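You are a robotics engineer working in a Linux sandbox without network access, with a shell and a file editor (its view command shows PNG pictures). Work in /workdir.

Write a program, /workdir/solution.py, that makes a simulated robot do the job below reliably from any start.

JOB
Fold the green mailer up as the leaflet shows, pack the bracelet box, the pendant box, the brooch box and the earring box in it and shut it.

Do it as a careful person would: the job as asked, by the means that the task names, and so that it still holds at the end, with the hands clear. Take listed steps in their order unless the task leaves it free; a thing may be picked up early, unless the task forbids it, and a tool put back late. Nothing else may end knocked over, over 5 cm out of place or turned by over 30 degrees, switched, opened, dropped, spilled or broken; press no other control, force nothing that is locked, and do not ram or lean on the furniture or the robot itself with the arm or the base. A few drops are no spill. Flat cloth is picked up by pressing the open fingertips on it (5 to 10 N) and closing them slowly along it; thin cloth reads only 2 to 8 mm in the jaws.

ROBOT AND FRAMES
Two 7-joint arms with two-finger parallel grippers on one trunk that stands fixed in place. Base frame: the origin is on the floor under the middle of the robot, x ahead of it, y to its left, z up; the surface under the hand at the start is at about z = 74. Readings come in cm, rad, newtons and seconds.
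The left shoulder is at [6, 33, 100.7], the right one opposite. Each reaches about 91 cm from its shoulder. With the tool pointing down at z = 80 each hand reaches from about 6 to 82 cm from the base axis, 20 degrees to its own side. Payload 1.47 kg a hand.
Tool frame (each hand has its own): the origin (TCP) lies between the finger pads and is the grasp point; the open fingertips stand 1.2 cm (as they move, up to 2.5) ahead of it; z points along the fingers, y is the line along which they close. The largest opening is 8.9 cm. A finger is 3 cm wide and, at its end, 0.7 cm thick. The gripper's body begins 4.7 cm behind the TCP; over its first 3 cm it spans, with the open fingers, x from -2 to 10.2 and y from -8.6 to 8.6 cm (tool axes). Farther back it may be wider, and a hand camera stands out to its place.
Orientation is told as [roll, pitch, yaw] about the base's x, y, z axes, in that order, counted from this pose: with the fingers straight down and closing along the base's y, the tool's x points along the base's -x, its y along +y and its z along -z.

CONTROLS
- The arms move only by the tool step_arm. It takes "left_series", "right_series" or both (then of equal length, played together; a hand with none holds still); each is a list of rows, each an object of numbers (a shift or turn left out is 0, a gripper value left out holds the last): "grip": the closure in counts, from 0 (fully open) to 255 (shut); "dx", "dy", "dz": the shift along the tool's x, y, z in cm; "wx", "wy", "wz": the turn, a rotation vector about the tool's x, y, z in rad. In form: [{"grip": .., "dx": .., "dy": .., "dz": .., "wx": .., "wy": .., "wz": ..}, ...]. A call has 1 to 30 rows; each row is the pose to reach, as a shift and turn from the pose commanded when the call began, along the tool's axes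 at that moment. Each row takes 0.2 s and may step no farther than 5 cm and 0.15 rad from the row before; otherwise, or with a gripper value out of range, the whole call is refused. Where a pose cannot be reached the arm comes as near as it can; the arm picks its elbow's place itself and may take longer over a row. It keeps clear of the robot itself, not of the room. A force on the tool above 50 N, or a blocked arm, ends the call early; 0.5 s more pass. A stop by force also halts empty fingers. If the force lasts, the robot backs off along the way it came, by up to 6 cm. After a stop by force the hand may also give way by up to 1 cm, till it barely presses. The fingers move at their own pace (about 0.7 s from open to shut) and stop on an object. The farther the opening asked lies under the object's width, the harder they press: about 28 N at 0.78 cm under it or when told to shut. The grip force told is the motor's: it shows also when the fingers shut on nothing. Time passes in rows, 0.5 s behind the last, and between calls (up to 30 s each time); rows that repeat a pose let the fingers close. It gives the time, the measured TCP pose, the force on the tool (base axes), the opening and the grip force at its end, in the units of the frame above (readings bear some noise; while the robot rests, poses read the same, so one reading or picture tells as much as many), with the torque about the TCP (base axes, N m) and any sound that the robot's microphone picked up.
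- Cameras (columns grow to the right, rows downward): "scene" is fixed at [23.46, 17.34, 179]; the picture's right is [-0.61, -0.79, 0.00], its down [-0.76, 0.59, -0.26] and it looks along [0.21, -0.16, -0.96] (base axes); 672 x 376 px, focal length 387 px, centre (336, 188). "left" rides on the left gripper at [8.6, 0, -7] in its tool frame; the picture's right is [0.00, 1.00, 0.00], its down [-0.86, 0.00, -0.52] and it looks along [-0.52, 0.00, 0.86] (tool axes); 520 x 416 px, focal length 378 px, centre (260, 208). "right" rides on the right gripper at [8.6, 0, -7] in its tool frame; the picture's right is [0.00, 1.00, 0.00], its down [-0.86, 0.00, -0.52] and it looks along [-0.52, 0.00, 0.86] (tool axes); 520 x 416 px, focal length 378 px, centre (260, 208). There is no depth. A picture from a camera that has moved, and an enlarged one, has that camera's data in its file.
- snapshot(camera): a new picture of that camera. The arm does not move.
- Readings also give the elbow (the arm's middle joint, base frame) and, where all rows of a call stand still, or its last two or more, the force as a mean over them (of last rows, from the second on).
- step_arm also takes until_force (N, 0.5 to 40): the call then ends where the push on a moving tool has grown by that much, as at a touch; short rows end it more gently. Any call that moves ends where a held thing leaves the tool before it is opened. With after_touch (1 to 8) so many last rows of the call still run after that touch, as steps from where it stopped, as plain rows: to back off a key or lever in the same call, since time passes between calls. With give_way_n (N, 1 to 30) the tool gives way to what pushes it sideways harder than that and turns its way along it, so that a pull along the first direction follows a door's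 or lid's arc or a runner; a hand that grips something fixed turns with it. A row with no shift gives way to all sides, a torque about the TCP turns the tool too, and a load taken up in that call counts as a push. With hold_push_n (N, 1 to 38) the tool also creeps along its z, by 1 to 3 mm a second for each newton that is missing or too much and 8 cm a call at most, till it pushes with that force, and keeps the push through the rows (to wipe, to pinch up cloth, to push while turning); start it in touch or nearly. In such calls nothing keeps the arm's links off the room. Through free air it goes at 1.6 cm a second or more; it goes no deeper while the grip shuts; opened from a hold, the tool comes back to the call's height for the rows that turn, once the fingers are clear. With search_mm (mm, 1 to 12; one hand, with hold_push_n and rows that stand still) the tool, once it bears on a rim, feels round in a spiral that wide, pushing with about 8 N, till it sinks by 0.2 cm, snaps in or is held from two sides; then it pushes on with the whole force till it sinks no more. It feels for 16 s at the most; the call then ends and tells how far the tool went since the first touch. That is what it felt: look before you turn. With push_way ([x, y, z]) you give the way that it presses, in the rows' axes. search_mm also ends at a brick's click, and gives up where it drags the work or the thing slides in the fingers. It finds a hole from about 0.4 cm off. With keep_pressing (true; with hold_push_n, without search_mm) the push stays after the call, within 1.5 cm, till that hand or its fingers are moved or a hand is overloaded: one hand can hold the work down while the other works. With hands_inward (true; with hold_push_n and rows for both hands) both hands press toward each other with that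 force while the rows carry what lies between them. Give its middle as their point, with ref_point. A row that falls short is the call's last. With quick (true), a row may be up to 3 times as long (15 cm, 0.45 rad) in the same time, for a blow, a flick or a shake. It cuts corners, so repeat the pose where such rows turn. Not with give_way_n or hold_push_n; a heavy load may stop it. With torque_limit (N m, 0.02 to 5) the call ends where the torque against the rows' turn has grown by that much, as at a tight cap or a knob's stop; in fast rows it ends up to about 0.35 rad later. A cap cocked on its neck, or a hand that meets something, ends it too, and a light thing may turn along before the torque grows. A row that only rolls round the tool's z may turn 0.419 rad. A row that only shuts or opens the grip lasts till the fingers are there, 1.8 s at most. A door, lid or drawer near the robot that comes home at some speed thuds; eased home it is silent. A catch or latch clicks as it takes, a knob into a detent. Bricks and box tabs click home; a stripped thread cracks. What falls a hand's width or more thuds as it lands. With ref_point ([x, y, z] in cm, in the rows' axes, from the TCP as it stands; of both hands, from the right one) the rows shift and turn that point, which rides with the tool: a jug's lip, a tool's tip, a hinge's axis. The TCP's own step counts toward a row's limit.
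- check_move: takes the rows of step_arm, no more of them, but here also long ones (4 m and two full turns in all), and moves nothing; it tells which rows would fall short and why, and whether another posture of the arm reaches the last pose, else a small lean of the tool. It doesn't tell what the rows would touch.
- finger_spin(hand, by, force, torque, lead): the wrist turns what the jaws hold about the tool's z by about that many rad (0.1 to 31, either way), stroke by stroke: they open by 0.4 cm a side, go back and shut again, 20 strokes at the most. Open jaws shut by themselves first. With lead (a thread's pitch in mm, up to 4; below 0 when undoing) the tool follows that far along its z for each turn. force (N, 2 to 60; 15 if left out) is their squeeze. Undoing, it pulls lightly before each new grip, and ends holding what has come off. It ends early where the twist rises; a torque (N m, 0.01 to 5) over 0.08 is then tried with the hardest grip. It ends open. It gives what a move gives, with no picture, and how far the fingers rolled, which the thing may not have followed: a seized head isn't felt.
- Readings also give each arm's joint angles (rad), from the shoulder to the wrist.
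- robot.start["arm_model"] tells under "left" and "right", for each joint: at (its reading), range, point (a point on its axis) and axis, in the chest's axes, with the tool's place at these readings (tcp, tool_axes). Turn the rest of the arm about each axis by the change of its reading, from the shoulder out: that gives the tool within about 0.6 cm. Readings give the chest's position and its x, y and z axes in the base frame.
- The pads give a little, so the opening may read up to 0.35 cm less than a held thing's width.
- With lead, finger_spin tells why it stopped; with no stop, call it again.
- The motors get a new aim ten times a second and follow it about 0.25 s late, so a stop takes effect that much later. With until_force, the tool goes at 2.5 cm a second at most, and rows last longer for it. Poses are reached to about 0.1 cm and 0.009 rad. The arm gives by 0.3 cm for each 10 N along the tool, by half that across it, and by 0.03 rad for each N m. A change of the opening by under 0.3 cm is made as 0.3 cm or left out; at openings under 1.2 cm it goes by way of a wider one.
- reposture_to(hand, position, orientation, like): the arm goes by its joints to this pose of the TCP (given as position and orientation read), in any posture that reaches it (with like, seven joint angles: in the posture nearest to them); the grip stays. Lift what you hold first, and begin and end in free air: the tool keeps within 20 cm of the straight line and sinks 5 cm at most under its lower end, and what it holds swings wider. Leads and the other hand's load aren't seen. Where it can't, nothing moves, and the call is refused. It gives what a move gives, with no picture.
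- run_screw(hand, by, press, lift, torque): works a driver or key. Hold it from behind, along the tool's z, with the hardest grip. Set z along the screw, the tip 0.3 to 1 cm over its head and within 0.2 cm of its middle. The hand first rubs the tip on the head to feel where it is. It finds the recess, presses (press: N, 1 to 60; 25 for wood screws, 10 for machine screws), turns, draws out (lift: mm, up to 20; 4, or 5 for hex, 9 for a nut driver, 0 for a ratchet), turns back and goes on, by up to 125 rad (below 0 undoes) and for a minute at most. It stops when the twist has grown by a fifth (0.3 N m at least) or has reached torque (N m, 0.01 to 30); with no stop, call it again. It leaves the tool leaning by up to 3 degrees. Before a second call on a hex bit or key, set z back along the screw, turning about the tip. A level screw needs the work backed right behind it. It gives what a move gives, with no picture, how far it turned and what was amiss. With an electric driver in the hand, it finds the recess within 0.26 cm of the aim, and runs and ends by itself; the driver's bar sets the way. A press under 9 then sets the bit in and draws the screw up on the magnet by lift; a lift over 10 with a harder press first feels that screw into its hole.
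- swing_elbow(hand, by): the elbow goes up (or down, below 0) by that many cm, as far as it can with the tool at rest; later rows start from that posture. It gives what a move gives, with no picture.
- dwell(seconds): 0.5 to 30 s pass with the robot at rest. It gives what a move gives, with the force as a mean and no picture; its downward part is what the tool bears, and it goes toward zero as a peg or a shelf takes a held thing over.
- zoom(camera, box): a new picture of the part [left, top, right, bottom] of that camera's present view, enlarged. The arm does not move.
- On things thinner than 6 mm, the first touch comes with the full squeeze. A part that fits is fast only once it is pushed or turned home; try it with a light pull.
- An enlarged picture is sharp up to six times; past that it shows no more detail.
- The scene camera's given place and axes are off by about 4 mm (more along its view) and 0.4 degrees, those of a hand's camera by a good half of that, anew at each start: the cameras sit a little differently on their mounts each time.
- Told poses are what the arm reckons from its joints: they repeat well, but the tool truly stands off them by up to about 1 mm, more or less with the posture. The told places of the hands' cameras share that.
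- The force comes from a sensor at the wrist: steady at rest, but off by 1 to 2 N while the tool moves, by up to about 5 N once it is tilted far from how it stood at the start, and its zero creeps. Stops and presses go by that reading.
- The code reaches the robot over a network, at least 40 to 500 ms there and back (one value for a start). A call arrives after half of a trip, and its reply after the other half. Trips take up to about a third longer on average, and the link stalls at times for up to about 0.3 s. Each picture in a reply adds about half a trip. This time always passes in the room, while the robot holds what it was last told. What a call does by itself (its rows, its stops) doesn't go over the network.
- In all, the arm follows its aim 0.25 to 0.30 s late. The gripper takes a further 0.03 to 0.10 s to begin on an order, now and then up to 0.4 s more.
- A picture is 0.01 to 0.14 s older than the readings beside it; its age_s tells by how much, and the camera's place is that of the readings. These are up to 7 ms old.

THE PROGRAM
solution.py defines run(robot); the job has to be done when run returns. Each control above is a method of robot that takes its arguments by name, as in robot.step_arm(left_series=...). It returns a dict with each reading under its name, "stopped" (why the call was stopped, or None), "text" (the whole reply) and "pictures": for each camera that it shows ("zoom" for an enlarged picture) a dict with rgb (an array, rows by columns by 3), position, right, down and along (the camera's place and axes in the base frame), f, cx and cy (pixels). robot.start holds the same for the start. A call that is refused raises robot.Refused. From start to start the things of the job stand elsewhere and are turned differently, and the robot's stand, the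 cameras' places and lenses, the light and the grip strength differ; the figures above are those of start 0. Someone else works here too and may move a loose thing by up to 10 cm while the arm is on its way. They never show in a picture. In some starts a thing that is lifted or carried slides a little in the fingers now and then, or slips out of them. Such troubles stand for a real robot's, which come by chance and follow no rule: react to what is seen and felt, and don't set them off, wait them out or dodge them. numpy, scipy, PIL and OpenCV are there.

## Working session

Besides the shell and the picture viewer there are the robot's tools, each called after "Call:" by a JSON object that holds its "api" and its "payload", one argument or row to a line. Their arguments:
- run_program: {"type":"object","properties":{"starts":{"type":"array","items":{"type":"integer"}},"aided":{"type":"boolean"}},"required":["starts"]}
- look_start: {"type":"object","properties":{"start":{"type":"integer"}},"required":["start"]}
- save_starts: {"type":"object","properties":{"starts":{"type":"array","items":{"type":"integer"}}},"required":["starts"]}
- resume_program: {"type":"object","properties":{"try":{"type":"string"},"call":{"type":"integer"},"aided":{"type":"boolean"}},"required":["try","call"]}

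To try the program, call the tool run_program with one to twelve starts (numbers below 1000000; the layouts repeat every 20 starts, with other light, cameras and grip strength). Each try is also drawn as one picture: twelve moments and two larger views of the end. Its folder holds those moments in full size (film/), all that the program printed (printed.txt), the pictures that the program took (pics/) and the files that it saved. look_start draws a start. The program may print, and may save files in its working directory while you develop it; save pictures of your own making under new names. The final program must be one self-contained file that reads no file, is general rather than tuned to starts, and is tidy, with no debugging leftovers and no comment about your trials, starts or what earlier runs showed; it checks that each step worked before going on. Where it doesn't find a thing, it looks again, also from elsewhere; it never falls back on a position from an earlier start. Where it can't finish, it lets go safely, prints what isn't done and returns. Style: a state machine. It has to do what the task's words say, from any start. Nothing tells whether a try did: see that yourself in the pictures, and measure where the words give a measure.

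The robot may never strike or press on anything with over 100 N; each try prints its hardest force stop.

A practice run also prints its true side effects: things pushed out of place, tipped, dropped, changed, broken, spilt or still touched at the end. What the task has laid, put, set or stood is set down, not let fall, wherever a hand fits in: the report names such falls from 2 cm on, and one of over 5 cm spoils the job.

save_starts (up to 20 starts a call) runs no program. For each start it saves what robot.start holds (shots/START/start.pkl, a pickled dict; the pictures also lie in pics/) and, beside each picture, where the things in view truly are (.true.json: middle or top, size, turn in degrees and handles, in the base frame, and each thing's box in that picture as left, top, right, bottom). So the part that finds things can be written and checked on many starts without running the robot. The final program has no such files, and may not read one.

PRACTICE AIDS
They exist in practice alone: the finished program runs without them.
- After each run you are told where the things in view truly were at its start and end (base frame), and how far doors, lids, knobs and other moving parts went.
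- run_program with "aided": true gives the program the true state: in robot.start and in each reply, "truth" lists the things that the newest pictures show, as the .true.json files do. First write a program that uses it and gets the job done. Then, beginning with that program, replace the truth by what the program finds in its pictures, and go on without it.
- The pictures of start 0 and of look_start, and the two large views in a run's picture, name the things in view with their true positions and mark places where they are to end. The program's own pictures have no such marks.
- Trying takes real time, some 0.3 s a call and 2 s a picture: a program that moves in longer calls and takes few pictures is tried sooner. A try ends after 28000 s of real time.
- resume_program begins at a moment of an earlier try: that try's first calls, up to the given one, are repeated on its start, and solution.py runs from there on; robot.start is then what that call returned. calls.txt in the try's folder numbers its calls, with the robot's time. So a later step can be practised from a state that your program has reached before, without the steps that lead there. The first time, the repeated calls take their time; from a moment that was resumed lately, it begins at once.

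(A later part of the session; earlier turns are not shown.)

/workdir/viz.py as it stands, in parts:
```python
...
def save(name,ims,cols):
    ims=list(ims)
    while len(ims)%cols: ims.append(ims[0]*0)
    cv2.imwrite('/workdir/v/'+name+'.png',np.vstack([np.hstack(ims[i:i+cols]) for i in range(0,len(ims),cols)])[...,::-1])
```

```bash
cd /workdir && cat src/p3*.py
```

```text
# ----------------------------------------------------------------------------- seeing

# Colours are told as log(red / green), log(blue / green) and log(green), each less that of the table's wood.
# Each entry is a colour and how far a pixel may lie from it.
COLOURS = {
    "wood": ((0.0, 0.0, -0.15), (0.07, 0.085, 0.65)),
    "bracelet box": ((-0.12, 0.30, -1.65), (0.22, 0.26, 0.9)),
    "pendant box": ((-0.08, 0.15, -0.1), (0.09, 0.09, 0.8)),
    "brooch box": ((0.26, 0.88, -1.2), (0.25, 0.42, 1.0)),
    "earring box": ((0.28, 0.37, -0.5), (0.18, 0.2, 0.9)),
}
LENS_PRIOR = {"scene": np.repeat((0.4, 0.007), 3), "left": np.repeat((0.2, 0.0035), 3), "right": np.repeat((0.2, 0.0035), 3)}
PIXEL_WEIGHT = 0.2


class Camera:
    """What is learnt about one camera: its error of place and aim, and how it shows wood."""

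    def __init__(self, name):
        self.name, self.error, self.wood = name, np.zeros(6), None

    def wood_in(self, colours):
        guess, reach = (vec(0.15, -0.3), 0.13) if self.wood is None else (self.wood[:2], 0.05)
        for _ in range(3):
            wood = colours[(np.abs(colours[..., :2] - guess) < reach).all(2) & (colours[..., 2] > 4.2)]
            if len(wood) < 3000:
                return vec(*guess, 5.0) if self.wood is None else self.wood
            guess, reach = np.median(wood[:, :2], 0), 0.06
        self.wood = vec(*guess, np.median(wood[:, 2]))
        return self.wood


class View:
    """One picture, with the means to tell where a point falls in it."""

    def __init__(self, camera, picture, rig):
        self.camera, self.place = camera, np.array(picture["position"], float)
        self.axes = np.column_stack([picture[k] for k in ("right", "down", "along")])
        self.f, self.centre = float(picture["f"]), vec(picture["cx"], picture["cy"]) - 0.5
        light = np.log(cv2.GaussianBlur(np.asarray(picture["rgb"], np.float32), (0, 0), 0.7) + 6)
        colours = np.dstack([light[..., 0] - light[..., 1], light[..., 2] - light[..., 1], light[..., 1]])
        self.colours = (colours - camera.wood_in(colours)).astype(np.float32)
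        self.shares, self.levels = {}, {}
        self.clear = 1 - cv2.dilate(self.robot_mask(rig), np.ones((7, 7))).astype(np.float32)

    def robot_mask(self, rig):
        mask = np.zeros(self.colours.shape[:2], np.uint8)
        for hand, arm in rig.arms.items():
            pose = rig.pose(hand)
            for corners in pose.p + HandShape.at(pose.grip).corners @ pose.axes.T:
                if ((corners - self.place) @ self.axes[:, 2]).min() > 2:
                    cv2.fillConvexPoly(mask, cv2.convexHull(self.project(corners).astype(np.int32)), 1)
            for centre, radius in zip(arm.balls(rig.joints(hand))[:ARM_BALLS], BALL_RADII):
                depth = (centre - self.place) @ self.axes[:, 2]
                if depth > 2 * radius:
                    cv2.circle(mask, tuple(map(int, self.project(centre))), int(self.f * radius / depth), 1, -1)
        return mask

    def share(self, name):
        """For each pixel, from 0 to 1, how much it looks like a thing."""
        if name not in self.shares:
            if name == "mailer":
                share = (-self.colours[..., 0] - 0.45 * np.maximum(self.colours[..., 1], 0) - 0.04) / 0.36
            else:
                colour, reach = COLOURS[name]
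                share = 1.75 - 1.25 * np.linalg.norm((self.colours - colour) / reach, axis=2)
            self.shares[name] = np.clip(share, 0, 1).astype(np.float32)
        return self.shares[name]

    def eye(self):
        return self.place + self.axes @ self.camera.error[:3]

    def project(self, points):
        local = (points - self.eye()) @ self.axes @ from_rotvec(self.camera.error[3:])
        return np.clip(self.centre + self.f * local[..., :2] / np.maximum(local[..., 2:], 0.1), -9000, 9000)

    def at(self, image, points):
        """The values of an image at a grid of points of the room; 0 outside of it."""
        return cv2.remap(image, self.project(points).astype(np.float32), None, cv2.INTER_LINEAR)

    def sample(self, name, points):
        """How much a grid of points looks like a thing; 0 where it is not in sight."""
        return self.at(self.share(name) * self.clear, points)

    def shrunk(self, image, shrink):
        size = (self.clear.shape[1] // shrink, self.clear.shape[0] // shrink)
        return cv2.GaussianBlur(cv2.resize(image, size, interpolation=cv2.INTER_AREA), (0, 0), 1.0)

    def level(self, name, shrink):
        """What is seen of a thing, and each pixel's weight: little where something else may hide it, and none on
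        patches that do not adjoin the table, such as the leaflet's drawings."""
        if (name, shrink) not in self.levels:
            other = (np.max([self.share(n) for n in (name, "wood", "mailer")], axis=0) < 0.2).astype(np.uint8)
            other = cv2.dilate(cv2.morphologyEx(other, cv2.MORPH_OPEN, np.ones((7, 7))), np.ones((5, 5)))
            patches, _ = ndimage.label(1 - other)
            on_table = np.isin(patches, np.unique(patches[cv2.erode(self.share("wood"), np.ones((5, 5))) > 0.3]))
            trust = self.clear * np.where(other, 0.3, on_table).astype(np.float32)
            self.levels[name, shrink] = self.shrunk(self.share(name), shrink), self.shrunk(trust, shrink)
        return self.levels[name, shrink]

    def drawn(self, sheets, shrink):
        """A thing's outline as this view would show it."""
        canvas, eye = np.zeros(2 * (np.array(self.clear.shape) // shrink), np.uint8), self.eye()
        scale = vec(*canvas.shape[::-1]) / self.clear.shape[::-1]
        for rim, half in sheets:
            pixels = (self.project(rim + half * np.sign((eye - rim[0]) @ half)) + 0.5) * scale - 0.5
            cv2.fillPoly(canvas, [np.round(pixels * 16).astype(np.int32)], 255, cv2.LINE_AA, 4)
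        return self.shrunk(canvas.astype(np.float32) / 255, shrink)

    def misfit(self, name, sheets, shrink):
        """A thing as it would look, less what is seen. An even swelling of the outline does not count."""
        seen, trust = self.level(name, shrink)
        drawn = sure = self.drawn(sheets, shrink)
        if name in BOX_SIZES:  # only its top is sure to show in its colour
            sure = self.drawn(sheets[:1], shrink)
            drawn = np.clip(seen, sure, drawn)
        misfit, rim = ((drawn - seen) * trust).ravel(), (sure * (1 - sure) * trust).ravel()
        return misfit - rim * np.clip(rim @ misfit / (rim @ rim + 1e-3), -1.5, 1.5)


def misfit_of(thing, views, shrink=4):
    sheets = thing.sheets()
    return sum(float(np.square(view.misfit(thing.name, sheets, shrink)).sum()) for view in views)


def likeness(thing, views):
    """From 0 to 1: how much shows in the thing's colour of a box's top, or of the mailer around what it may hold."""
    filled, whole = 0.0, 3.0
    for view in views:
        seen, trust = view.level(thing.name, 2)
        drawn = view.drawn(thing.sheets()[:1 if thing.name in BOX_SIZES else None], 2)
        if thing.name not in BOX_SIZES:
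            trust = trust * (1 - view.drawn(thing.block(vec(10, 12), 3.7), 2))
        filled, whole = filled + float((np.minimum(drawn, seen) * trust).sum()), whole + float((drawn * trust).sum())
    return filled / whole


def fit(thing, views, creases=(), cameras=(), shrinks=(4, 2, 1)):
    """Fits a thing's place, the angles of some creases and the errors of some cameras to the views."""
    own = 3 + len(creases)
    first = np.concatenate([(*thing.origin[:2], thing.yaw), [thing.folds[c] for c in creases], np.zeros(6 * len(cameras))])
    values = np.concatenate([first[:own], *[camera.error for camera in cameras]])
    spread = np.concatenate([(5, 5, 20), [25] * len(creases), *[LENS_PRIOR[camera.name] for camera in cameras]])
    steps = np.concatenate([(0.06, 0.06, 0.25 if thing.folds else 1.2), [1.0] * len(creases),
                            *[np.repeat((0.06, 0.0015), 3)] * len(cameras)])

    def made(values):
        for k, camera in enumerate(cameras):
            camera.error = values[own + 6 * k:own + 6 * k + 6]
        return thing.placed(*values[:3], zip(creases, values[3:own]))

    def misfit(view, values, sheets):
        made(values)
        return view.misfit(thing.name, sheets, shrink) * PIXEL_WEIGHT

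    for shrink in shrinks:
        nudges = np.diag(steps * shrink)
        for _ in range(8):
            normal, slope, sheets = np.diag(spread ** -2.0), (values - first) / spread ** 2, made(values).sheets()
            nudged = {(k, way): made(values + way * nudges[k]).sheets() for k in range(own) for way in (1, -1)}
            for view in views:
                used = list(range(own))
                if view.camera in cameras:
                    used += list(own + 6 * cameras.index(view.camera) + np.arange(6))
                change = np.array([sum(misfit(view, values + way * nudges[k], nudged.get((k, way), sheets))
                                       * float(way / 2 / nudges[k, k]) for way in (1, -1)) for k in used])
                normal[np.ix_(used, used)] += change @ change.T
                slope[used] += change @ misfit(view, values, sheets)
            move = -np.linalg.solve(normal, slope)
            values = values + move
            if np.abs(move / steps).max() < 0.3 * shrink:
                break
    return made(values)


def search_creases(mailer, views, groups):
    """Folds each group of creases all the way round and keeps the angle that looks best; in doubt, the one it had."""
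    for group in groups:
        was = mailer.folds[group[0]]
        others = [mailer.folded(dict.fromkeys(group, angle)) for angle in range(-48 if group[0] in EARS else 0, 103, 6)]
        mailer = min([mailer, *others], key=lambda other: misfit_of(other, views) + abs(other.folds[group[0]] - was) / 30)
    return mailer


def search_place(thing, views):
    """Walks a thing in ever smaller steps toward where it looks best."""
    least = misfit_of(thing, views, 8)
    for step in (6, 3, 1.5):
        while True:
            others = [thing.placed(*(vec(*thing.origin[:2], thing.yaw) + way * (step, step, 3 * step)))
                      for way in np.vstack([np.eye(3), -np.eye(3)])]
            misfits = [misfit_of(other, views, 8) for other in others]
            if min(misfits) >= least:
                break
            least, thing = min(misfits), others[int(np.argmin(misfits))]
    return thing


class TableMap:
    """The table from above, in cells of half a centimetre."""

    PITCH, CORNER, SHAPE = 0.5, vec(10, -65), (170, 250)

    def __init__(self):
        self.cells = self.CORNER + self.PITCH * np.stack(np.indices(self.SHAPE), -1)
        self.bare = self.free = np.ones(self.SHAPE, bool)

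    def level(self, height):
        return np.dstack([self.cells, np.full(self.SHAPE, height)])

    def seen(self, name, views, height):
        return np.max([view.sample(name, self.level(height)) for view in views], axis=0)

    def note(self, views, things):
        """Marks as free where a view shows bare wood or a thing of the job, unless most views show something else."""
        sheets, points = [sheet for thing in things for sheet in thing.sheets()], self.level(TABLE + 1.2)
        other, seen = np.zeros(self.SHAPE), np.zeros(self.SHAPE)
        for view in views:
            sure = view.clear * (cv2.dilate(view.drawn(sheets, 1), np.ones((5, 5))) < 0.05)
            other, seen = other + view.at(sure * (1 - view.share("wood")), points), seen + view.at(sure, points)
        wood = ndimage.binary_opening(self.seen("wood", views, TABLE) > 0.5)
        self.bare = ndimage.binary_closing(wood | self.under(things, 1.5))
        self.free = self.bare & ~ndimage.binary_opening(other > 0.55 * np.maximum(seen, 1), np.ones((1, 2)))

    def tall(self):
        """The cells that may hold something tall: wide patches that are not bare, away from the front edge."""
        wide = self.room(self.room(~self.bare) < 5) <= 5
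        return wide & (self.cells[..., 0] > self.free_stretch(14)[0] + 12)

    def under(self, things, margin):
        """The cells under some things and within a margin of them."""
        return self.room(~self.cover([rim for thing in things for rim, _ in thing.sheets()])) <= margin

    def room(self, cells):
        """How far each of some cells lies from the nearest other one."""
        return ndimage.distance_transform_edt(cells) * self.PITCH

    def at(self, cells, points):
        index = np.clip(np.round((points[:, :2] - self.CORNER) / self.PITCH).astype(int), 0, np.array(self.SHAPE) - 1)
        return cells[tuple(index.T)]

    def free_stretch(self, half_width):
        """From which x to which the table is free straight ahead of the robot."""
        rows, _ = ndimage.label(self.bare[:, np.abs(self.cells[0, :, 1]) <= half_width].mean(1) > 0.93)
        xs = self.cells[rows == 1 + np.bincount(rows, minlength=2)[1:].argmax(), 0, 0]
        if not len(xs):
            raise Trouble("there is no free room on the table")
        return xs[0], xs[-1]

    def left_edge(self):
        """How far the table reaches to the left, where a wall stands."""
        return self.cells[0, self.bare.sum(0) * self.PITCH > 30, 1].max(initial=0.0)

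    def cover(self, rims, corner=None, shape=None):
        """The cells under some polygons."""
        cells = np.zeros(shape or self.SHAPE, np.uint8)
        for rim in rims:
            pixels = (np.asarray(rim)[:, :2] - (self.CORNER if corner is None else corner)) / self.PITCH
            cv2.fillPoly(cells, [np.round(pixels[:, ::-1] * 16).astype(np.int32)], 1, cv2.LINE_8, 4)
        return cells > 0

    def find(self, thing, views, yaws):
        """A flat thing where its outline is best filled with its colour and lined with the ground; or None."""
        height = thing.origin[2] + thing.height
        own, wood, card = (self.seen(name, views, height) for name in (thing.name, "wood", "mailer"))
        evidence, best = own - np.maximum(wood, card - own), (0.45, None)
        for yaw in yaws:
            rims = [sheet[0] for sheet in thing.placed(0, 0, yaw).sheets()]
            reach = int(np.abs(np.vstack(rims)[:, :2]).max() / self.PITCH) + 6
            inside = self.cover(rims, -self.PITCH * vec(reach, reach), (2 * reach + 1,) * 2)
            core, ring = ndimage.binary_erosion(inside), ndimage.binary_dilation(inside, iterations=3) & ~inside
            marks = np.minimum(*[cv2.filter2D(evidence * sign, -1, (part / part.sum()).astype(np.float32),
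                                              borderType=cv2.BORDER_CONSTANT) for sign, part in ((1, core), (-1, ring))])
            marks *= self.bare
            if marks.max() > best[0]:
                best = marks.max(), thing.placed(*self.cells[np.unravel_index(marks.argmax(), self.SHAPE)], yaw)
        return best[1]


class Sight:
    """Finds the things of the job in the cameras' pictures."""

    # Places (x, y) and rolls of the left hand from which it looks about; the right hand's are their mirror images.
    OUTLOOKS = ((50, 24, 180), (44, 24, 0), (56, 32, 0), (42, 38, 180), (54, 14, 0))

    def __init__(self, rig):
        self.rig, self.table = rig, TableMap()
        self.cameras = {name: Camera(name) for name in LENS_PRIOR}
        self.latest, self.latest_reply = {}, None

    def views(self, *names):
        """The cameras' views; a picture is only taken anew once the robot has moved."""
        if self.latest_reply is not self.rig.reply:
            self.latest, self.latest_reply = {}, self.rig.reply
        for name in sorted(set(names or self.cameras) - set(self.latest)):
            self.latest[name] = View(self.cameras[name], self.rig.picture(name), self.rig)
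        return [self.latest[name] for name in names or self.cameras]

    def views_from(self, outlook, hands=HANDS):
        views, (x, y, roll) = [], outlook
        for hand in hands:
            courses = self.rig.courses(hand, [Pose((x, y * SIDE[hand], TABLE + 34), rot_z(roll) @ TOOL_DOWN, OPEN)])
            if courses and max(course.mark for course in courses) > -0.3:
                self.rig.reposture(hand, max(courses, key=lambda course: course.mark).start)
                views += self.views(hand)
                self.rig.reposture(hand, self.rig.rest[hand])
        return views

    def survey(self, outlooks):
        """Finds the flat mailer, learns the cameras' errors from it and maps the free table."""
        self.table = TableMap()
        for camera in self.cameras.values():
            camera.error = np.zeros(6)
        views = sum(map(self.views_from, self.OUTLOOKS[:outlooks]), []) + self.views()
        blank = self.table.find(Mailer(0, 0, 0), views, range(-180, 180, 6))
        if blank is None:
            raise Trouble("the flat mailer is not to be seen")
        blank = fit(fit(blank, views, shrinks=(4, 2)), views, cameras=list(self.cameras.values()), shrinks=(2, 1))
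        if likeness(blank, views) < 0.92:
            raise Trouble("the pictures do not agree on where the mailer lies")
        boxes = {name: self.box_in(name, views) for name in BOX_SIZES}
        self.table.note(views, [blank, *filter(None, boxes.values())])
        return blank, boxes

    def box_in(self, name, views, edges=()):
        """A box as it lies flat or stands on one of some edges; or None."""
        boxes = [self.table.find(box, views, range(0, 180, 10)) for box in (Box(name), *map(Box(name).on_edge, edges))]
        boxes = [fit(box, [view for view in views if likeness(box, [view]) > 0.4], shrinks=(2, 1)) for box in boxes if box]
        return min(boxes, key=lambda box: misfit_of(box, views), default=None)

    def find_box(self, name):
        """Looks for a box from where the hands are, then from elsewhere."""
        views = self.views()
        box = self.box_in(name, views, (0, 1))
        for outlook in self.OUTLOOKS:
            if box is None or box.stands and len(views) < 5:
                views += self.views_from(outlook)
                box = self.box_in(name, views, (0, 1))
        if box is None:
            raise Trouble(f"the {name} is not to be seen")
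        return box

    def find_mailer(self, guess, groups, from_above=False):
        """The mailer, with the angles of some groups of creases measured anew."""
        views = self.views_from((guess.origin[0] - 3, -guess.origin[1], 0), ["right"]) if from_above else []
        views, creases = views + self.views(), list(dict.fromkeys(itertools.chain(*groups)))
        for outlook in (None, *self.OUTLOOKS[:2]):
            views += self.views_from(outlook) if outlook else []
            fits = [fit(search_creases(start, views, groups), views, creases) for start in {guess, search_place(guess, views)}]
            mailer = min(fits, key=lambda other: misfit_of(other, views))
            if likeness(mailer, views) > 0.84:
                return mailer
        raise Trouble("the mailer does not look as it should")

    def confirm(self, mailer, busy):
        """Makes sure, while one hand is busy, that the mailer still lies where it was seen."""
        found = fit(mailer, self.views("scene", HAND[-SIDE[busy]]), shrinks=(8, 4))
        if np.linalg.norm(found.origin - mailer.origin) > 0.7 or abs(found.yaw - mailer.yaw) > 2.5:
            raise Trouble("the mailer has moved")

    def in_tray(self, name, mailer):
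        """Whether a box shows inside the tray."""
        grid = np.stack(np.meshgrid(np.arange(-5.25, 5.5, 0.5), np.arange(-8.25, 8.5, 0.5), [2.8]), -1)[:, :, 0]
        areas = [view.sample(name, mailer.world(grid)).sum() / 4 for view in self.views()]
        return np.median(areas) > 0.36 * math.prod(BOX_SIZES[name])
```

```bash
cd /workdir && grep -n "class Box" -A75 src/p1*.py; cat off.py
```

```text
440:class Box(Thing):
441-    """A jewellery box; its origin is the middle of its underside and its x runs along its length."""
442-
443-    height, stands = 1.7, False
444-
445-    def __init__(self, name, origin=(0, 0, TABLE), yaw=0.0):
446-        super().__init__(name, origin, yaw, {})
447-        self.size = vec(*BOX_SIZES[name])
448-
449-    def on_edge(self, edge):
450-        """The box as it stands on a long (0) or a short (1) edge."""
451-        other = copy.copy(self)
452-        other.size, other.height, other.stands = vec(self.size[edge], self.height), self.size[1 - edge], True
453-        return other
454-
455-    def sheets(self):
456-        return self.block(self.size, self.height)
exec(open('/workdir/viz.py').read())
import glob
exec(''.join(open(f).read() for f in sorted(glob.glob('/workdir/src/p[2-7]_*.py'))))
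np.set_printoptions(precision=2, suppress=True, linewidth=200)
class FR:
    Refused=KeyError
    def __init__(s,i): s.start=load(i)
def rig_of(i): return Rig(FR(i))
def hh(a,b): return min(hand_gap(a,hand_points(b)),hand_gap(b,hand_points(a)))
def thing_from(s): return s and (Mailer(s[1],s[2],s[4]).folded(s[5]) if s[0]=='mailer' else Box(s[0],s[1:4],s[4]))
def job_of(run,n=None):
    d=glob.glob('/workdir/runs/'+(run[:-1] if run[-1]=='/' else run+'*'))[0]; S=pickle.load(open(d+'/states.pkl','rb')); s=S[max(k for k in S if n is None or k<=n)]
    r=FR(int(d.split('start')[1])%20); r.start['arm_model']=s['arms']; j=Job(r); j.dir=d
    j.folder.mailer=thing_from(s['mailer']); j.packer.boxes={n:thing_from(b) for n,b in s['boxes'].items()}
    for n,c in j.sight.cameras.items(): c.error,c.wood=s['cams'][n]
    j.sight.table.free=np.unpackbits(s['free'])[:170*250].reshape(170,250)>0; j.sight.table.bare=np.unpackbits(s.get('bare',s['free']))[:170*250].reshape(170,250)>0; j.done=s['done']; j.overfold=s['overfold']; j.flat_place,j.bench=map(thing_from,s['places'])
    for h in HANDS: j.rig.reply[h+'_joint angles']=list(j.rig.rest[h])
    return j
def views_from_file(j,name):
    V=[]; keep=j.rig.reply
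    for d in pickle.load(open(j.dir+'/'+name,'rb')):
        j.rig.reply=d['reply']; v=View(j.sight.cameras[d['cam']],d['pic'],j.rig); v.rgb=d['pic']['rgb']; v.n=d['n']; V.append(v)
    j.rig.reply=keep
    return V
def overlay(v,thing,size=(520,416)):
    im=v.rgb.copy()
    for rim,_ in thing.sheets(): cv2.polylines(im,[np.round(v.project(rim)*16).astype(np.int32)],True,(255,0,0),1,cv2.LINE_AA,4)
    return cv2.resize(im,size)
Job.robot=property(lambda s: s.rig.robot)
```

```bash
cd /workdir && ls runs/086_start119/pics | grep png | tr '\n' ' ' | cut -c1-2600; echo; cat runs/086_start119/pics/404_left.json; python3 - <<'EOF'
from PIL import Image
d='/workdir/runs/086_start119/pics/'
M=Image.new('RGB',(1712,832))
for i,n in enumerate(['400_left','401_right','402_scene','404_left','407_right']):
    M.paste(Image.open(d+n+'.png'),((i%3)*520,(i//3)*416))
M.save('/tmp/a.png')
EOF
cat src/dev.py
```

```text
000_left.png 000_right.png 000_scene.png 008_left.png 012_right.png 017_left.png 022_right.png 025_left.png 026_right.png 027_scene.png 032_left.png 035_left.png 046_left.png 047_right.png 049_scene.png 051_left.png 055_right.png 062_right.png 064_right.png 075_left.png 076_right.png 077_scene.png 082_right.png 084_right.png 095_left.png 096_right.png 097_scene.png 102_left.png 104_left.png 115_left.png 116_right.png 117_scene.png 120_left.png 121_scene.png 154_left.png 155_right.png 156_scene.png 159_left.png 160_scene.png 184_left.png 185_right.png 186_scene.png 189_left.png 190_scene.png 210_left.png 211_right.png 212_scene.png 215_right.png 216_scene.png 224_left.png 225_right.png 226_scene.png 229_left.png 230_scene.png 248_left.png 249_right.png 250_scene.png 253_right.png 254_scene.png 272_left.png 273_right.png 274_scene.png 277_right.png 278_scene.png 296_left.png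 297_right.png 298_scene.png 301_left.png 302_scene.png 332_left.png 333_right.png 334_scene.png 337_right.png 338_scene.png 365_left.png 366_right.png 367_scene.png 371_right.png 373_right.png 377_right.png 378_left.png 379_scene.png 388_left.png 389_right.png 390_scene.png 394_left.png 396_left.png 400_left.png 401_right.png 402_scene.png 409_left.png 410_right.png 411_scene.png 415_right.png 417_right.png 421_right.png 422_left.png 423_scene.png 430_left.png 431_right.png 432_scene.png 439_left.png 440_right.png 441_scene.png 443_left.png 446_right.png 454_left.png 455_right.png 456_scene.png 458_left.png 461_right.png 469_left.png 470_right.png 471_scene.png 473_left.png 476_right.png 484_left.png 485_right.png 486_scene.png 488_left.png 491_right.png 499_left.png 500_right.png 501_scene.png 503_left.png 506_right.png 514_left.png 515_right.png 516_scene.png 518_left.png 521_right.png 529_left.png 530_right.png 531_scene.png 533_left.png 536_right.png 544_left.png 545_right.png 546_scene.png 548_left.png 551_right.png 559_left.png 560_right.png 561_scene.png 563_left.png 566_right.png 574_left.png 575_right.png 576_scene.png 578_left.png 581_right.png 589_left.png 590_right.png 591_scene.png 593_left.png 596_right.png 604_left.png 605_right.png 606_scene.png 608_left.png 611_right.png 619_left.png 620_right.png 621_scene.png 623_left.png 626_right.png 634_left.png 635_right.png 636_scene.png 638_left.png 641_right.png 649_left.png 650_right.png 651_scene.png 653_left.png 656_right.png 664_left.png 665_right.png 666_scene.png 668_left.png 671_right.png 679_left.png 680_right.png 681_scene.png 683_left.png 686_right.png 



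np.set_printoptions(precision=2, suppress=True, linewidth=200)
import pickle, time, traceback, base64, zlib
LOG=open('log.txt','w'); TX=open('texts.txt','w'); TR=open('trace.txt','w')
def log(*a): print(*a,file=LOG,flush=True); print(*a,file=TR,flush=True)
def trace(*a): print(*a,file=TR,flush=True)
TRUTH={}; FRESH=set(); JOB=[]; NCALL=[0]; RESUME=None; STOP_AT=None; PICS=[]
def note(r):
    new={t['name']:t for t in r.get('truth',[]) or []}
    TRUTH.update(new)
    if 'green mailer' not in new: return
    FRESH.clear(); FRESH.update(new)
    ax=rot_z(new['green mailer']['yaw']+90); c=np.array(new['green mailer']['centre'])
    flat=c[2]<74.35
    def put(k,v):
        if tname(k) not in new and flat: TRUTH[tname(k)]={'now':v}; FRESH.add(tname(k))
    def up(k,end):
        a=np.array(new[tname(k)]['axis'])@ax*k[1]*end; return math.degrees(math.atan2(a[2],end*a[0]))
    for s in (1,-1):
        for w,end in (('front',-1),('back',1)):
            if tname((w+' ear',s)) in new: put(w,up((w+' ear',s),end))
        if tname(('top',s)) in new:
            p=(np.array(new[tname(('top',s))]['pivot'])-c)@ax; put(('outer',s),math.degrees(math.atan2(p[2],s*p[1]-9.83)))
    for s in (1,-1):
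        if tname(('wing',s)) in new and tname('back') in TRUTH: put('lid',wrap(up(('wing',s),1)-TRUTH[tname('back')]['now']))
NAMES={'base':'base','front':'front wall','back':'back wall','lid':'lid','tuck':'tuck flap','front ear':'front ear','back ear':'back ear','outer':'outer wall','top':'wall top','inner':'inner wall','wing':'lid wing'}
def tname(k): return 'green mailer '+(NAMES[k] if isinstance(k,str) else HAND[k[1]]+' '+NAMES[k[0]])
def tfolds(): return {k:TRUTH[tname(k)]['now'] for k in PANELS if k!='base' and tname(k) in TRUTH}
def short(k): return k[:2] if isinstance(k,str) else HAND[k[1]][0].upper()+''.join(w[0] for w in k[0].split())
def ang(least=1.5): return ' '.join('%s%s%.1f'%(short(k),'=' if tname(k) in FRESH else '~',v) for k,v in tfolds().items() if abs(v)>least)
def tmailer():
    t=TRUTH['green mailer']; return Mailer(t['centre'][0],t['centre'][1],wrap(t['yaw']+90)).folded(tfolds())

class Proxy:
    def __init__(s,r):
        s.r=r; s.Refused=r.Refused; s.start=r.start
        if not r.start.get('arm_model'): s.start=dict(r.start); s.start['arm_model']=RESUME['arms']
    def __getattr__(s,name):
        def f(**a):
            NCALL[0]+=1; old={n:t['centre'] for n,t in TRUTH.items() if n in (*BOX_SIZES,'green mailer')}
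            r=getattr(s.r,name)(**a); note(r); print('#',NCALL[0],name,r['text'],file=TX,flush=True)
            if name=='snapshot':
                PICS.append(dict(n=NCALL[0],cam=a['camera'],pic={k:np.array(v) for k,v in dict(r['pictures'][a['camera']]).items()},reply={k:v for k,v in JOB[0].rig.reply.items() if k.startswith(('left_','right_'))})); del PICS[:-9]
                return r
            j=JOB[0]; j.rig.reply=r; m=j.folder.mailer or Mailer(0,0,0)
            for h in HANDS:
                if h+'_series' in a or a.get('hand')==h:
                    p=j.rig.pose(h); t=TRUTH.get('green mailer')
                    trace('   #%d'%NCALL[0],name[:4],h[0],len(a.get(h+'_series',[])),m.local(p.point(pad_edge(p.grip,0))),'F',np.round(j.rig.force(h)@m.axes,1),'w%.2f'%j.rig.width(h),
                          *['%s=%g'%(k[:5],v) for k,v in a.items() if k in('hold_push_n','until_force')],*(['|',m.local(t['centre']),'%.0f'%wrap(t['yaw']+90-m.yaw),ang()] if t else []))
            for l in r['text'].split('\n'):
                if 'out of reach' in l: log('   SHORT #%d'%NCALL[0],l[40:160])
                if 'leant' in l: log('   LEANT #%d'%NCALL[0],l[-70:])
                if l.startswith('heard'): log('   #%d'%NCALL[0],l)
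            if r.get('stopped') and not ('until_force' in a and 'limit' not in r['stopped']): (trace if 'left the tool' in r['stopped'] and not j.packer.holder else log)('   STOP #%d'%NCALL[0],r['stopped'][:90])
            for n,c in old.items():
                d=np.linalg.norm(np.array(TRUTH[n]['centre'])-c)
                if d>1.5: trace('   MOVED #%d'%NCALL[0],n,c,TRUTH[n]['centre'])
            return r
        return f
def thing_state(t): return t and (t.name,*t.origin,t.yaw,dict(t.folds))
def thing_from(s): return s and (Mailer(s[1],s[2],s[4]).folded(s[5]) if s[0]=='mailer' else Box(s[0],s[1:4],s[4]))
def job_state(j,name):
    return dict(state=name,n=NCALL[0],arms=j.robot.start['arm_model'],mailer=thing_state(j.folder.mailer),boxes={n:thing_state(b) for n,b in j.packer.boxes.items()},
        cams={n:(c.error,c.wood) for n,c in j.sight.cameras.items()},free=np.packbits(j.sight.table.free),bare=np.packbits(j.sight.table.bare),turns={k:v for k,v in j.turns.items() if not isinstance(k,State)},done=set(j.done),overfold=dict(j.overfold),places=[thing_state(j.flat_place),thing_state(j.bench)])
def restore(j,s):
    NCALL[0]=s['n']; j.folder.mailer=thing_from(s['mailer']); j.packer.boxes={n:thing_from(b) for n,b in s['boxes'].items()}
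    for n,c in j.sight.cameras.items(): c.error,c.wood=s['cams'][n]
    j.sight.table.free=np.unpackbits(s['free'])[:170*250].reshape(170,250)>0; j.sight.table.bare=np.unpackbits(s.get('bare',s['free']))[:170*250].reshape(170,250)>0; j.turns.update(s.get('turns',{})); j.done=s['done']; j.overfold=s['overfold']; j.flat_place,j.bench=map(thing_from,s['places']); j.rig.room_width['left']=max(48.5,j.sight.table.left_edge())
STATES={}
class Halt(BaseException): pass
def wrap_state(name):
    f=getattr(Job,name)
    def g(j):
        STATES[NCALL[0]]=job_state(j,name); pickle.dump(STATES,open('states.pkl','wb'))
        if STOP_AT==name: raise Halt()
        log('%s #%d t%.0f'%(name.upper(),NCALL[0],j.rig.reply['time_s']))
        try: return f(j)
        except Exception as e:
            log('  !!',repr(e)[:150],'#%d'%NCALL[0]); pickle.dump(PICS,open('pics_%d.pkl'%NCALL[0],'wb'))
            if not isinstance(e,Trouble): log(traceback.format_exc()[-700:])
            raise
    setattr(Job,name,g)
for _s in list(State)[:-1]: wrap_state(_s.name.lower())
def after(cls,name,show):
    f=getattr(cls,name)
    def g(*a,**k):
        r=f(*a,**k); show(r,*a); return r
    setattr(cls,name,g)
def show_mailer(m,sight,guess=None,groups=(),above=0):
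    t=TRUTH.get('green mailer'); T=tfolds()
    log('   seen',np.round(vec(*m.origin[:2],m.yaw),1),'L%.2f'%likeness(m,list(sight.latest.values())),*(['err',np.round(vec(*(m.origin[:2]-t['centre'][:2]),wrap(m.yaw-t['yaw']-90)),1)] if t else []),
        *['%s %.0f%s'%(short(k),m.folds[k],'(%.0f)'%T[k] if tname(k) in FRESH else '') for k in dict.fromkeys(itertools.chain(*groups))])
    trace('   truth',ang())
    if KEEP: pickle.dump(PICS[-4 if above else -3:],open('look_%d.pkl'%NCALL[0],'wb'))
KEEP=False
after(Sight,'find_mailer',show_mailer); after(Sight,'survey',lambda r,s,n: (show_mailer(r[0],s),log('   stretch',s.table.free_stretch(14))))
def show_box(b,s,name,views,e=0):
    t=TRUTH.get(name); (log if b and b.stands else trace)('   box',name,len(views),b and b.stands and '!! STANDS' or '',b and np.round(vec(*b.origin[:2],b.yaw),1),*(['err',np.round(vec(*(b.origin[:2]-t['centre'][:2]),wrap(b.yaw-t['yaw'],90)),1)] if t and b else []))
after(Sight,'box_in',show_box)
after(Packer,'slide_in_hand',lambda r,*a: trace('   slide',r)); after(Sight,'in_tray',lambda r,s,n,m: log('   in',r))
def show_put(r,p,box,*a):
    t=TRUTH.get(box.name); m=JOB[0].folder.mailer
    log('   put',box.name[:3],np.round(box.origin[:2]),*([m.local(t['centre']),'%.0f'%wrap(t['yaw']-m.yaw,90)] if t else []))
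after(Packer,"pack_box",show_put); after(Packer,'shift_box',show_put)
_likeness=likeness
def likeness(t,v):
    import sys; r=_likeness(t,v); n=sys._getframe(1).f_code.co_name
    if n in ('pick','slide_in_hand'): trace('   like',n,t.name[:3],'%.2f'%r)
    return r
_choose=Rig.choose
def choose(rig,options,paths_of,*a):
    marks=[]; plan=rig.plan
    def p(paths): r=plan(paths); marks.append(round(r[0],1)); return r
    rig.plan=p
    try: r=_choose(rig,options,paths_of,*a); return r
    finally:
        del rig.plan
        if marks: (log if max(marks)<0.1 else trace)('   marks',*marks)
Rig.choose=choose
def run(robot):
    note(robot.start); t0=time.time(); j=Job(Proxy(robot)); j.robot=j.rig.robot; JOB.append(j)
    try:
        if RESUME: restore(j,RESUME); j.run(State[RESUME['state'].upper().replace('TUCK','LID_FLAPS')])
        else: j.run()
    except Halt: pass
    log('END #%d t%.0f real %.0f cpu %.0f'%(NCALL[0],j.rig.reply['time_s'],time.time()-t0,time.process_time()),ang())cat: runs/086_start119/pics/404_left.json: No such file or directory
Traceback (most recent call last):
  File "<stdin>", line 5, in <module>
FileNotFoundError: [Errno 2] No such file or directory: '/workdir/runs/086_start119/pics/404_left.png'
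```

View /tmp/a.png

```text
The path /tmp/a.png does not exist. Please provide a valid path.
```

```bash
cd /workdir && cat runs/086_start119/pics/443_left.json | tr -d ' \n'; python3 - <<'EOF'
from PIL import Image
d='/workdir/runs/086_start119/pics/'
M=Image.new('RGB',(1712,832))
for i,n in enumerate(['439_left','440_right','441_scene','443_left','446_right']):
    M.paste(Image.open(d+n+'.png'),((i%3)*520,(i//3)*416))
M.save('/tmp/a.png')
EOF
cat src/p2*.py
```

```text
{"position":[58.58,24.0,115.07],"right":[0.0013,-1.0,-0.0058],"down":[-0.8555,-0.0041,0.5179],"along":[-0.5179,0.0043,-0.8555],"f":378.5,"cx":260.0,"cy":208.0,"age_s":0.081}

# ----------------------------------------------------------------------------- moving the robot

class Trouble(Exception):
    """A step could not be done."""


Course = collections.namedtuple("Course", "mark start balls work")
CRUISE, GIVE = 27.0, 0.03
OWN_WIDTH = {"left": 48.5, "right": 64.0}  # how far out the arms go without need


class Rig:
    """The two arms: keeps track of what they were told and turns paths of poses into calls."""

    def __init__(self, robot):
        self.robot, self.reply = robot, robot.start
        chest = np.array(self.reply["chest position"])
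        self.arms = {h: ArmModel(SIDE[h], self.reply["arm_model"][h], chest, self.reply["chest axes"]) for h in HANDS}
        self.aims, self.planned, self.rest, self.moved_last = {}, {}, {}, None
        self.room_width = {"left": OWN_WIDTH["left"], "right": math.inf}
        self.rest_place = {h: vec(42, 29 * SIDE[h], TABLE + CRUISE + 2) for h in HANDS}
        for hand, arm in self.arms.items():
            self.sync(hand, grip_for(self.width(hand)))
            pose = Pose(self.rest_place[hand], rot_z(-90 * SIDE[hand]) @ TOOL_DOWN, OPEN)
            self.rest[hand] = arm.solve(pose, vec(0, -0.4, 0, 2.2, 0, 1.3, 1.6))

    def width(self, hand):
        return self.reply[hand + "_gripper_width"]

    def squeezes(self, hand):
        return self.reply[hand + "_grip_force"] > 4

    def force(self, hand):
        return np.array(self.reply[hand + "_ft_force"])

    def torque(self, hand):
        return np.array(self.reply[hand + "_torque"])

    def joints(self, hand):
        return np.array(self.reply[hand + "_joint angles"])

    def pose(self, hand):
        axes = Rotation.from_euler("xyz", self.reply[hand + "_orientation"]).as_matrix() @ TOOL_DOWN
        return Pose(self.reply[hand + "_position"], axes, grip_for(self.width(hand)))

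    def sync(self, hand, grip=None):
        """Takes the measured pose for the commanded one."""
        self.aims[hand] = self.pose(hand).with_grip(self.aims[hand].grip if grip is None else grip)

    def call(self, name, **arguments):
        self.reply = getattr(self.robot, name)(**arguments)
        return self.reply

    def picture(self, camera):
        return self.robot.snapshot(camera=camera)["pictures"][camera]

    def heard(self, sound):
        return sound in self.reply["text"]

    def rows(self, paths, step, turn):
        """The paths cut into equally many poses, no farther apart than a step."""
        now, rows = {h: self.aims[h] for h in paths}, {h: [] for h in paths}
        for i in range(max(map(len, paths.values()))):
            goals = {h: path[min(i, len(path) - 1)] for h, path in paths.items()}
            gaps = np.array([now[h].gap(goal) for h, goal in goals.items()])
            count = max(1, math.ceil((gaps / (step, turn)).max() - 1e-6))
            for h, goal in goals.items():
                rows[h] += [now[h].towards(goal, (k + 1) / count) for k in range(count)]
            now = goals
        return rows

    def series(self, hand, poses):
        start, series = self.aims[hand], []
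        for pose in poses:
            values = [*(pose.p - start.p) @ start.axes, *rotvec(start.axes.T @ pose.axes), pose.grip]
            series.append({k: round(float(v), 5) for k, v in zip(("dx", "dy", "dz", "wx", "wy", "wz", "grip"), values)})
        return series

    def move(self, paths, step=4.0, turn=0.13, **options):
        """Plays paths (lists of poses, by hand) together. True if it ended at a touch that was asked for."""
        rows, self.moved_last = self.rows(paths, step, turn), next(iter(paths))
        for hand, poses in rows.items():
            postures = self.arms[hand].follow(poses, self.joints(hand))
            if postures is not None and not self.within_room(hand, postures, 0.0):
                raise Trouble("an arm would come too near the wall")
        while any(rows.values()):
            count = min(30, int(2.8 / turn), *map(len, rows.values()))
            self.call("step_arm", **{h + "_series": self.series(h, r[:count]) for h, r in rows.items()}, **options)
            stop, short = self.reply["stopped"], "out of reach" in self.reply["text"]
            if stop and "left the tool" in stop:
                count = min(count, int(re.search(r"row (\d+)", stop).group(1)))
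            for hand, poses in rows.items():
                self.aims[hand] = poses[count - 1]
                free = np.linalg.norm(self.force(hand)) < 3.5
                if stop or short or free and self.aims[hand].gap(self.pose(hand))[0] > 0.25:
                    self.sync(hand)
                elif "hold_push_n" in options:
                    self.sync(hand)
                    self.aims[hand] = self.aims[hand].moved(-GIVE * self.force(hand))
            if short:
                raise Trouble("an arm fell short of its way")
            rows = {h: r[count:] for h, r in rows.items()}
            if stop and "left the tool" in stop:
                rows = self.rows(rows, step, turn)
            elif stop and "until_force" in options and "limit" not in stop:
                return True
            elif stop:
                raise Trouble(stop.split(";")[0])
        return False

    def go(self, hand, *poses, **options):
        return self.move({hand: list(poses)}, **options)

    def shift(self, hand, by, **options):
        return self.go(hand, self.aims[hand].moved(by), **options)

    def grip(self, hand, grip):
        self.go(hand, self.aims[hand].with_grip(grip))

    def push(self, hand, force, way, poses=None, rows=8, **options):
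        """Presses along a way with a steady force, standing still or following poses."""
        way = [float(v) for v in way @ self.aims[hand].axes]
        return self.move({hand: poses or [self.aims[hand]] * rows}, hold_push_n=force, push_way=way, **options)

    def reposture(self, hand, joints):
        tcp, tool, _, _ = self.arms[hand].forward(joints)
        angles = Rotation.from_matrix(tool @ TOOL_DOWN).as_euler("xyz")
        for _ in range(2):
            stop = self.call("reposture_to", hand=hand, position=tcp.tolist(), orientation=angles.tolist(), like=joints.tolist())["stopped"]
            self.sync(hand)
            if not stop:
                return
            if "left the tool" not in stop:
                break
        raise Trouble(stop.split(";")[0])

    def above(self, pose):
        return Pose((*pose.p[:2], max(TABLE + CRUISE, pose.p[2])), pose.axes, pose.grip)

    def within_room(self, hand, postures, margin):
        """Whether some postures keep an arm off the side wall, or at least bring it no nearer."""
        balls = np.array([self.arms[hand].balls(joints) for joints in (self.joints(hand), *postures)])
        out = (balls[..., 1] * SIDE[hand] + BALL_RADII).max(1)
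        return out.max() < max(self.room_width[hand] - margin, out[0] + 0.2)

    def can_go(self, hand, pose, then_rest=False):
        postures = self.arms[hand].follow(in_steps([self.aims[hand], pose], 4, 0.2), self.joints(hand))
        if postures is not None and then_rest:
            postures = [*postures, *np.linspace(postures[-1], self.rest[hand], 9)]
        return postures is not None and self.within_room(hand, postures, 0.8)

    def rooms(self, hand, balls):
        """Marks for how clear an arm keeps of the side wall, of its own shoulder, of the table and of the trunk."""
        out, elbow = (balls[..., 1] * SIDE[hand] + BALL_RADII).max(), balls[:, AT_ELBOW]
        return (self.room_width[hand] - 0.8 - out, 0.8 + (OWN_WIDTH[hand] - 1.6 - out) / 12,
                (np.linalg.norm(balls[:, FROM_WRIST, None] - balls[:, None, AT_SHOULDER], axis=3).min() - 11) / 4,
                (balls[:, AT_ELBOW.start:ARM_BALLS, 2].min() - TABLE - 6) / 4, (balls[..., 0].min() + 14) / 4,
                (np.maximum(elbow[..., 0], elbow[..., 1] * SIDE[hand]).min() - 17) / 4)

    def courses(self, hand, path):
        """The ways in which an arm can go from rest along a path, each with a mark (1 is good, under 0 is bad)."""
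        arm, found, top = self.arms[hand], [], self.above(path[0])
        down, work = in_steps([top, path[0]], 7, 0.25), in_steps(path, 7, 0.25)
        for seed in arm.seeds(top, self.rest[hand]):
            first = arm.solve(top, seed)
            for joints in [] if first is None else arm.swivels(top, first):
                on = arm.follow(down + work[1:], joints)
                if on is None:
                    continue
                lead = np.linspace(self.rest[hand], joints, 7)
                balls = np.array([arm.balls(j) for j in (*lead, *on)])
                swerve = np.array([arm.forward(j)[0] for j in lead]) - np.linspace(self.rest_place[hand], top.p, 7)
                mark = min(1.0, *self.rooms(hand, balls), (np.minimum(on - arm.low, arm.high - on).min() - 0.06) / 0.2,
                           (1.0 - np.abs(np.diff(on, axis=0)).max()) / 0.5,
                           (17 - np.linalg.norm(swerve, axis=1).max()) / 5, (swerve[:, 2].min() + 4) / 2)
                found.append(Course(mark - 0.03 * np.linalg.norm((joints - self.rest[hand])[:6]), joints, balls, len(work)))
        return found

    def plan(self, paths):
        """The best courses for one path, or for two of which the second is gone while the first is under way."""
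        options = [self.courses(hand, path) for hand, path in paths.items()]
        for hand in set(HANDS) - set(paths):
            options.insert(0, [Course(1.0, None, self.arms[hand].balls(self.joints(hand))[None], 1)])
        best = -math.inf, None
        for courses in itertools.product(*options):
            mark = min(course.mark for course in courses) + 0.1 * sum(course.mark for course in courses)
            if mark > best[0]:
                first, second = courses
                gaps = np.linalg.norm(first.balls[-first.work:, None, :, None] - second.balls[:, None], axis=4)
                gaps[..., ARM_BALLS:, ARM_BALLS:] = np.inf
                mark = min(mark, ((gaps - BALL_RADII[:, None] - BALL_RADII).min() + 1) / 4)
            if mark > best[0]:
                best = mark, courses[-len(paths):]
        return best

    def choose(self, options, paths_of, least=-0.3):
        """Picks the option whose paths suit the arms best; come() then takes the postures planned for them."""
        best = least, None, None
        for option in options:
            paths = paths_of(option)
            mark, courses = self.plan(paths)
            if mark > best[0]:
                best = mark, option, dict(zip(paths, courses))
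            if mark > 0.8:
                break
        if best[2] is None:
            raise Trouble("the arms cannot reach the work")
        self.planned = best[2]
        return best[1]

    def come(self, hand, pose, gap=3.0):
        """From rest to a little over a pose."""
        if hand in self.planned:
            self.reposture(hand, self.planned.pop(hand).start)
        self.go(hand, self.above(pose), *[pose.moved(UP * (gap + h)) for h in (4.5, 2.5, 1, 0)])

    def retire(self, hand):
        """Straight up, then to rest with open fingers. Where the elbow would swing out too far, it is drawn in bit by bit."""
        self.sync(hand)
        arm, top = self.arms[hand], self.above(self.aims[hand])
        if not self.can_go(hand, top, then_rest=True):  # the wrist's roll is eased off its limit on the way
            top = Pose(top.p, arm.forward(self.joints(hand) * (1, 1, 1, 1, 1, 1, 0.75))[1], top.grip)
        for pose in in_steps([self.aims[hand], top], 3, 0.3)[1:] + [top] * 3:
            if self.can_go(hand, top, then_rest=True):
                self.go(hand, top, top.with_grip(OPEN))
                break
            joints = arm.solve(pose, self.joints(hand))
            postures = [] if joints is None else [j for j in arm.swivels(pose, joints, 1) if self.within_room(hand, [j], 0.8)]
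            if postures:
                self.reposture(hand, min(postures, key=lambda j: np.linalg.norm((j - self.rest[hand])[:6])))
        else:
            self.grip(hand, OPEN)
        self.reposture(hand, self.rest[hand])

    def withdraw(self, hand):
        """Lets go of the mailer and backs away to rest, from wherever the hand is."""
        self.sync(hand)
        if self.aims[hand].grip == SHUT and self.width(hand) > 0.12:
            self.grip(hand, grip_for(self.width(hand) + 2))
        pose = self.aims[hand]
        if pose.p[2] < TABLE + CRUISE - 3:
            backs = (pose.moved(pose.axes[:, 2] * -length) for length in (7, 5, 3, 1))
            self.go(hand, next((back for back in backs if self.can_go(hand, back)), pose), step=1.5)
        if np.abs(self.joints(hand) - self.rest[hand]).max() > 0.1 or self.width(hand) < 8.5:
            self.retire(hand)
```

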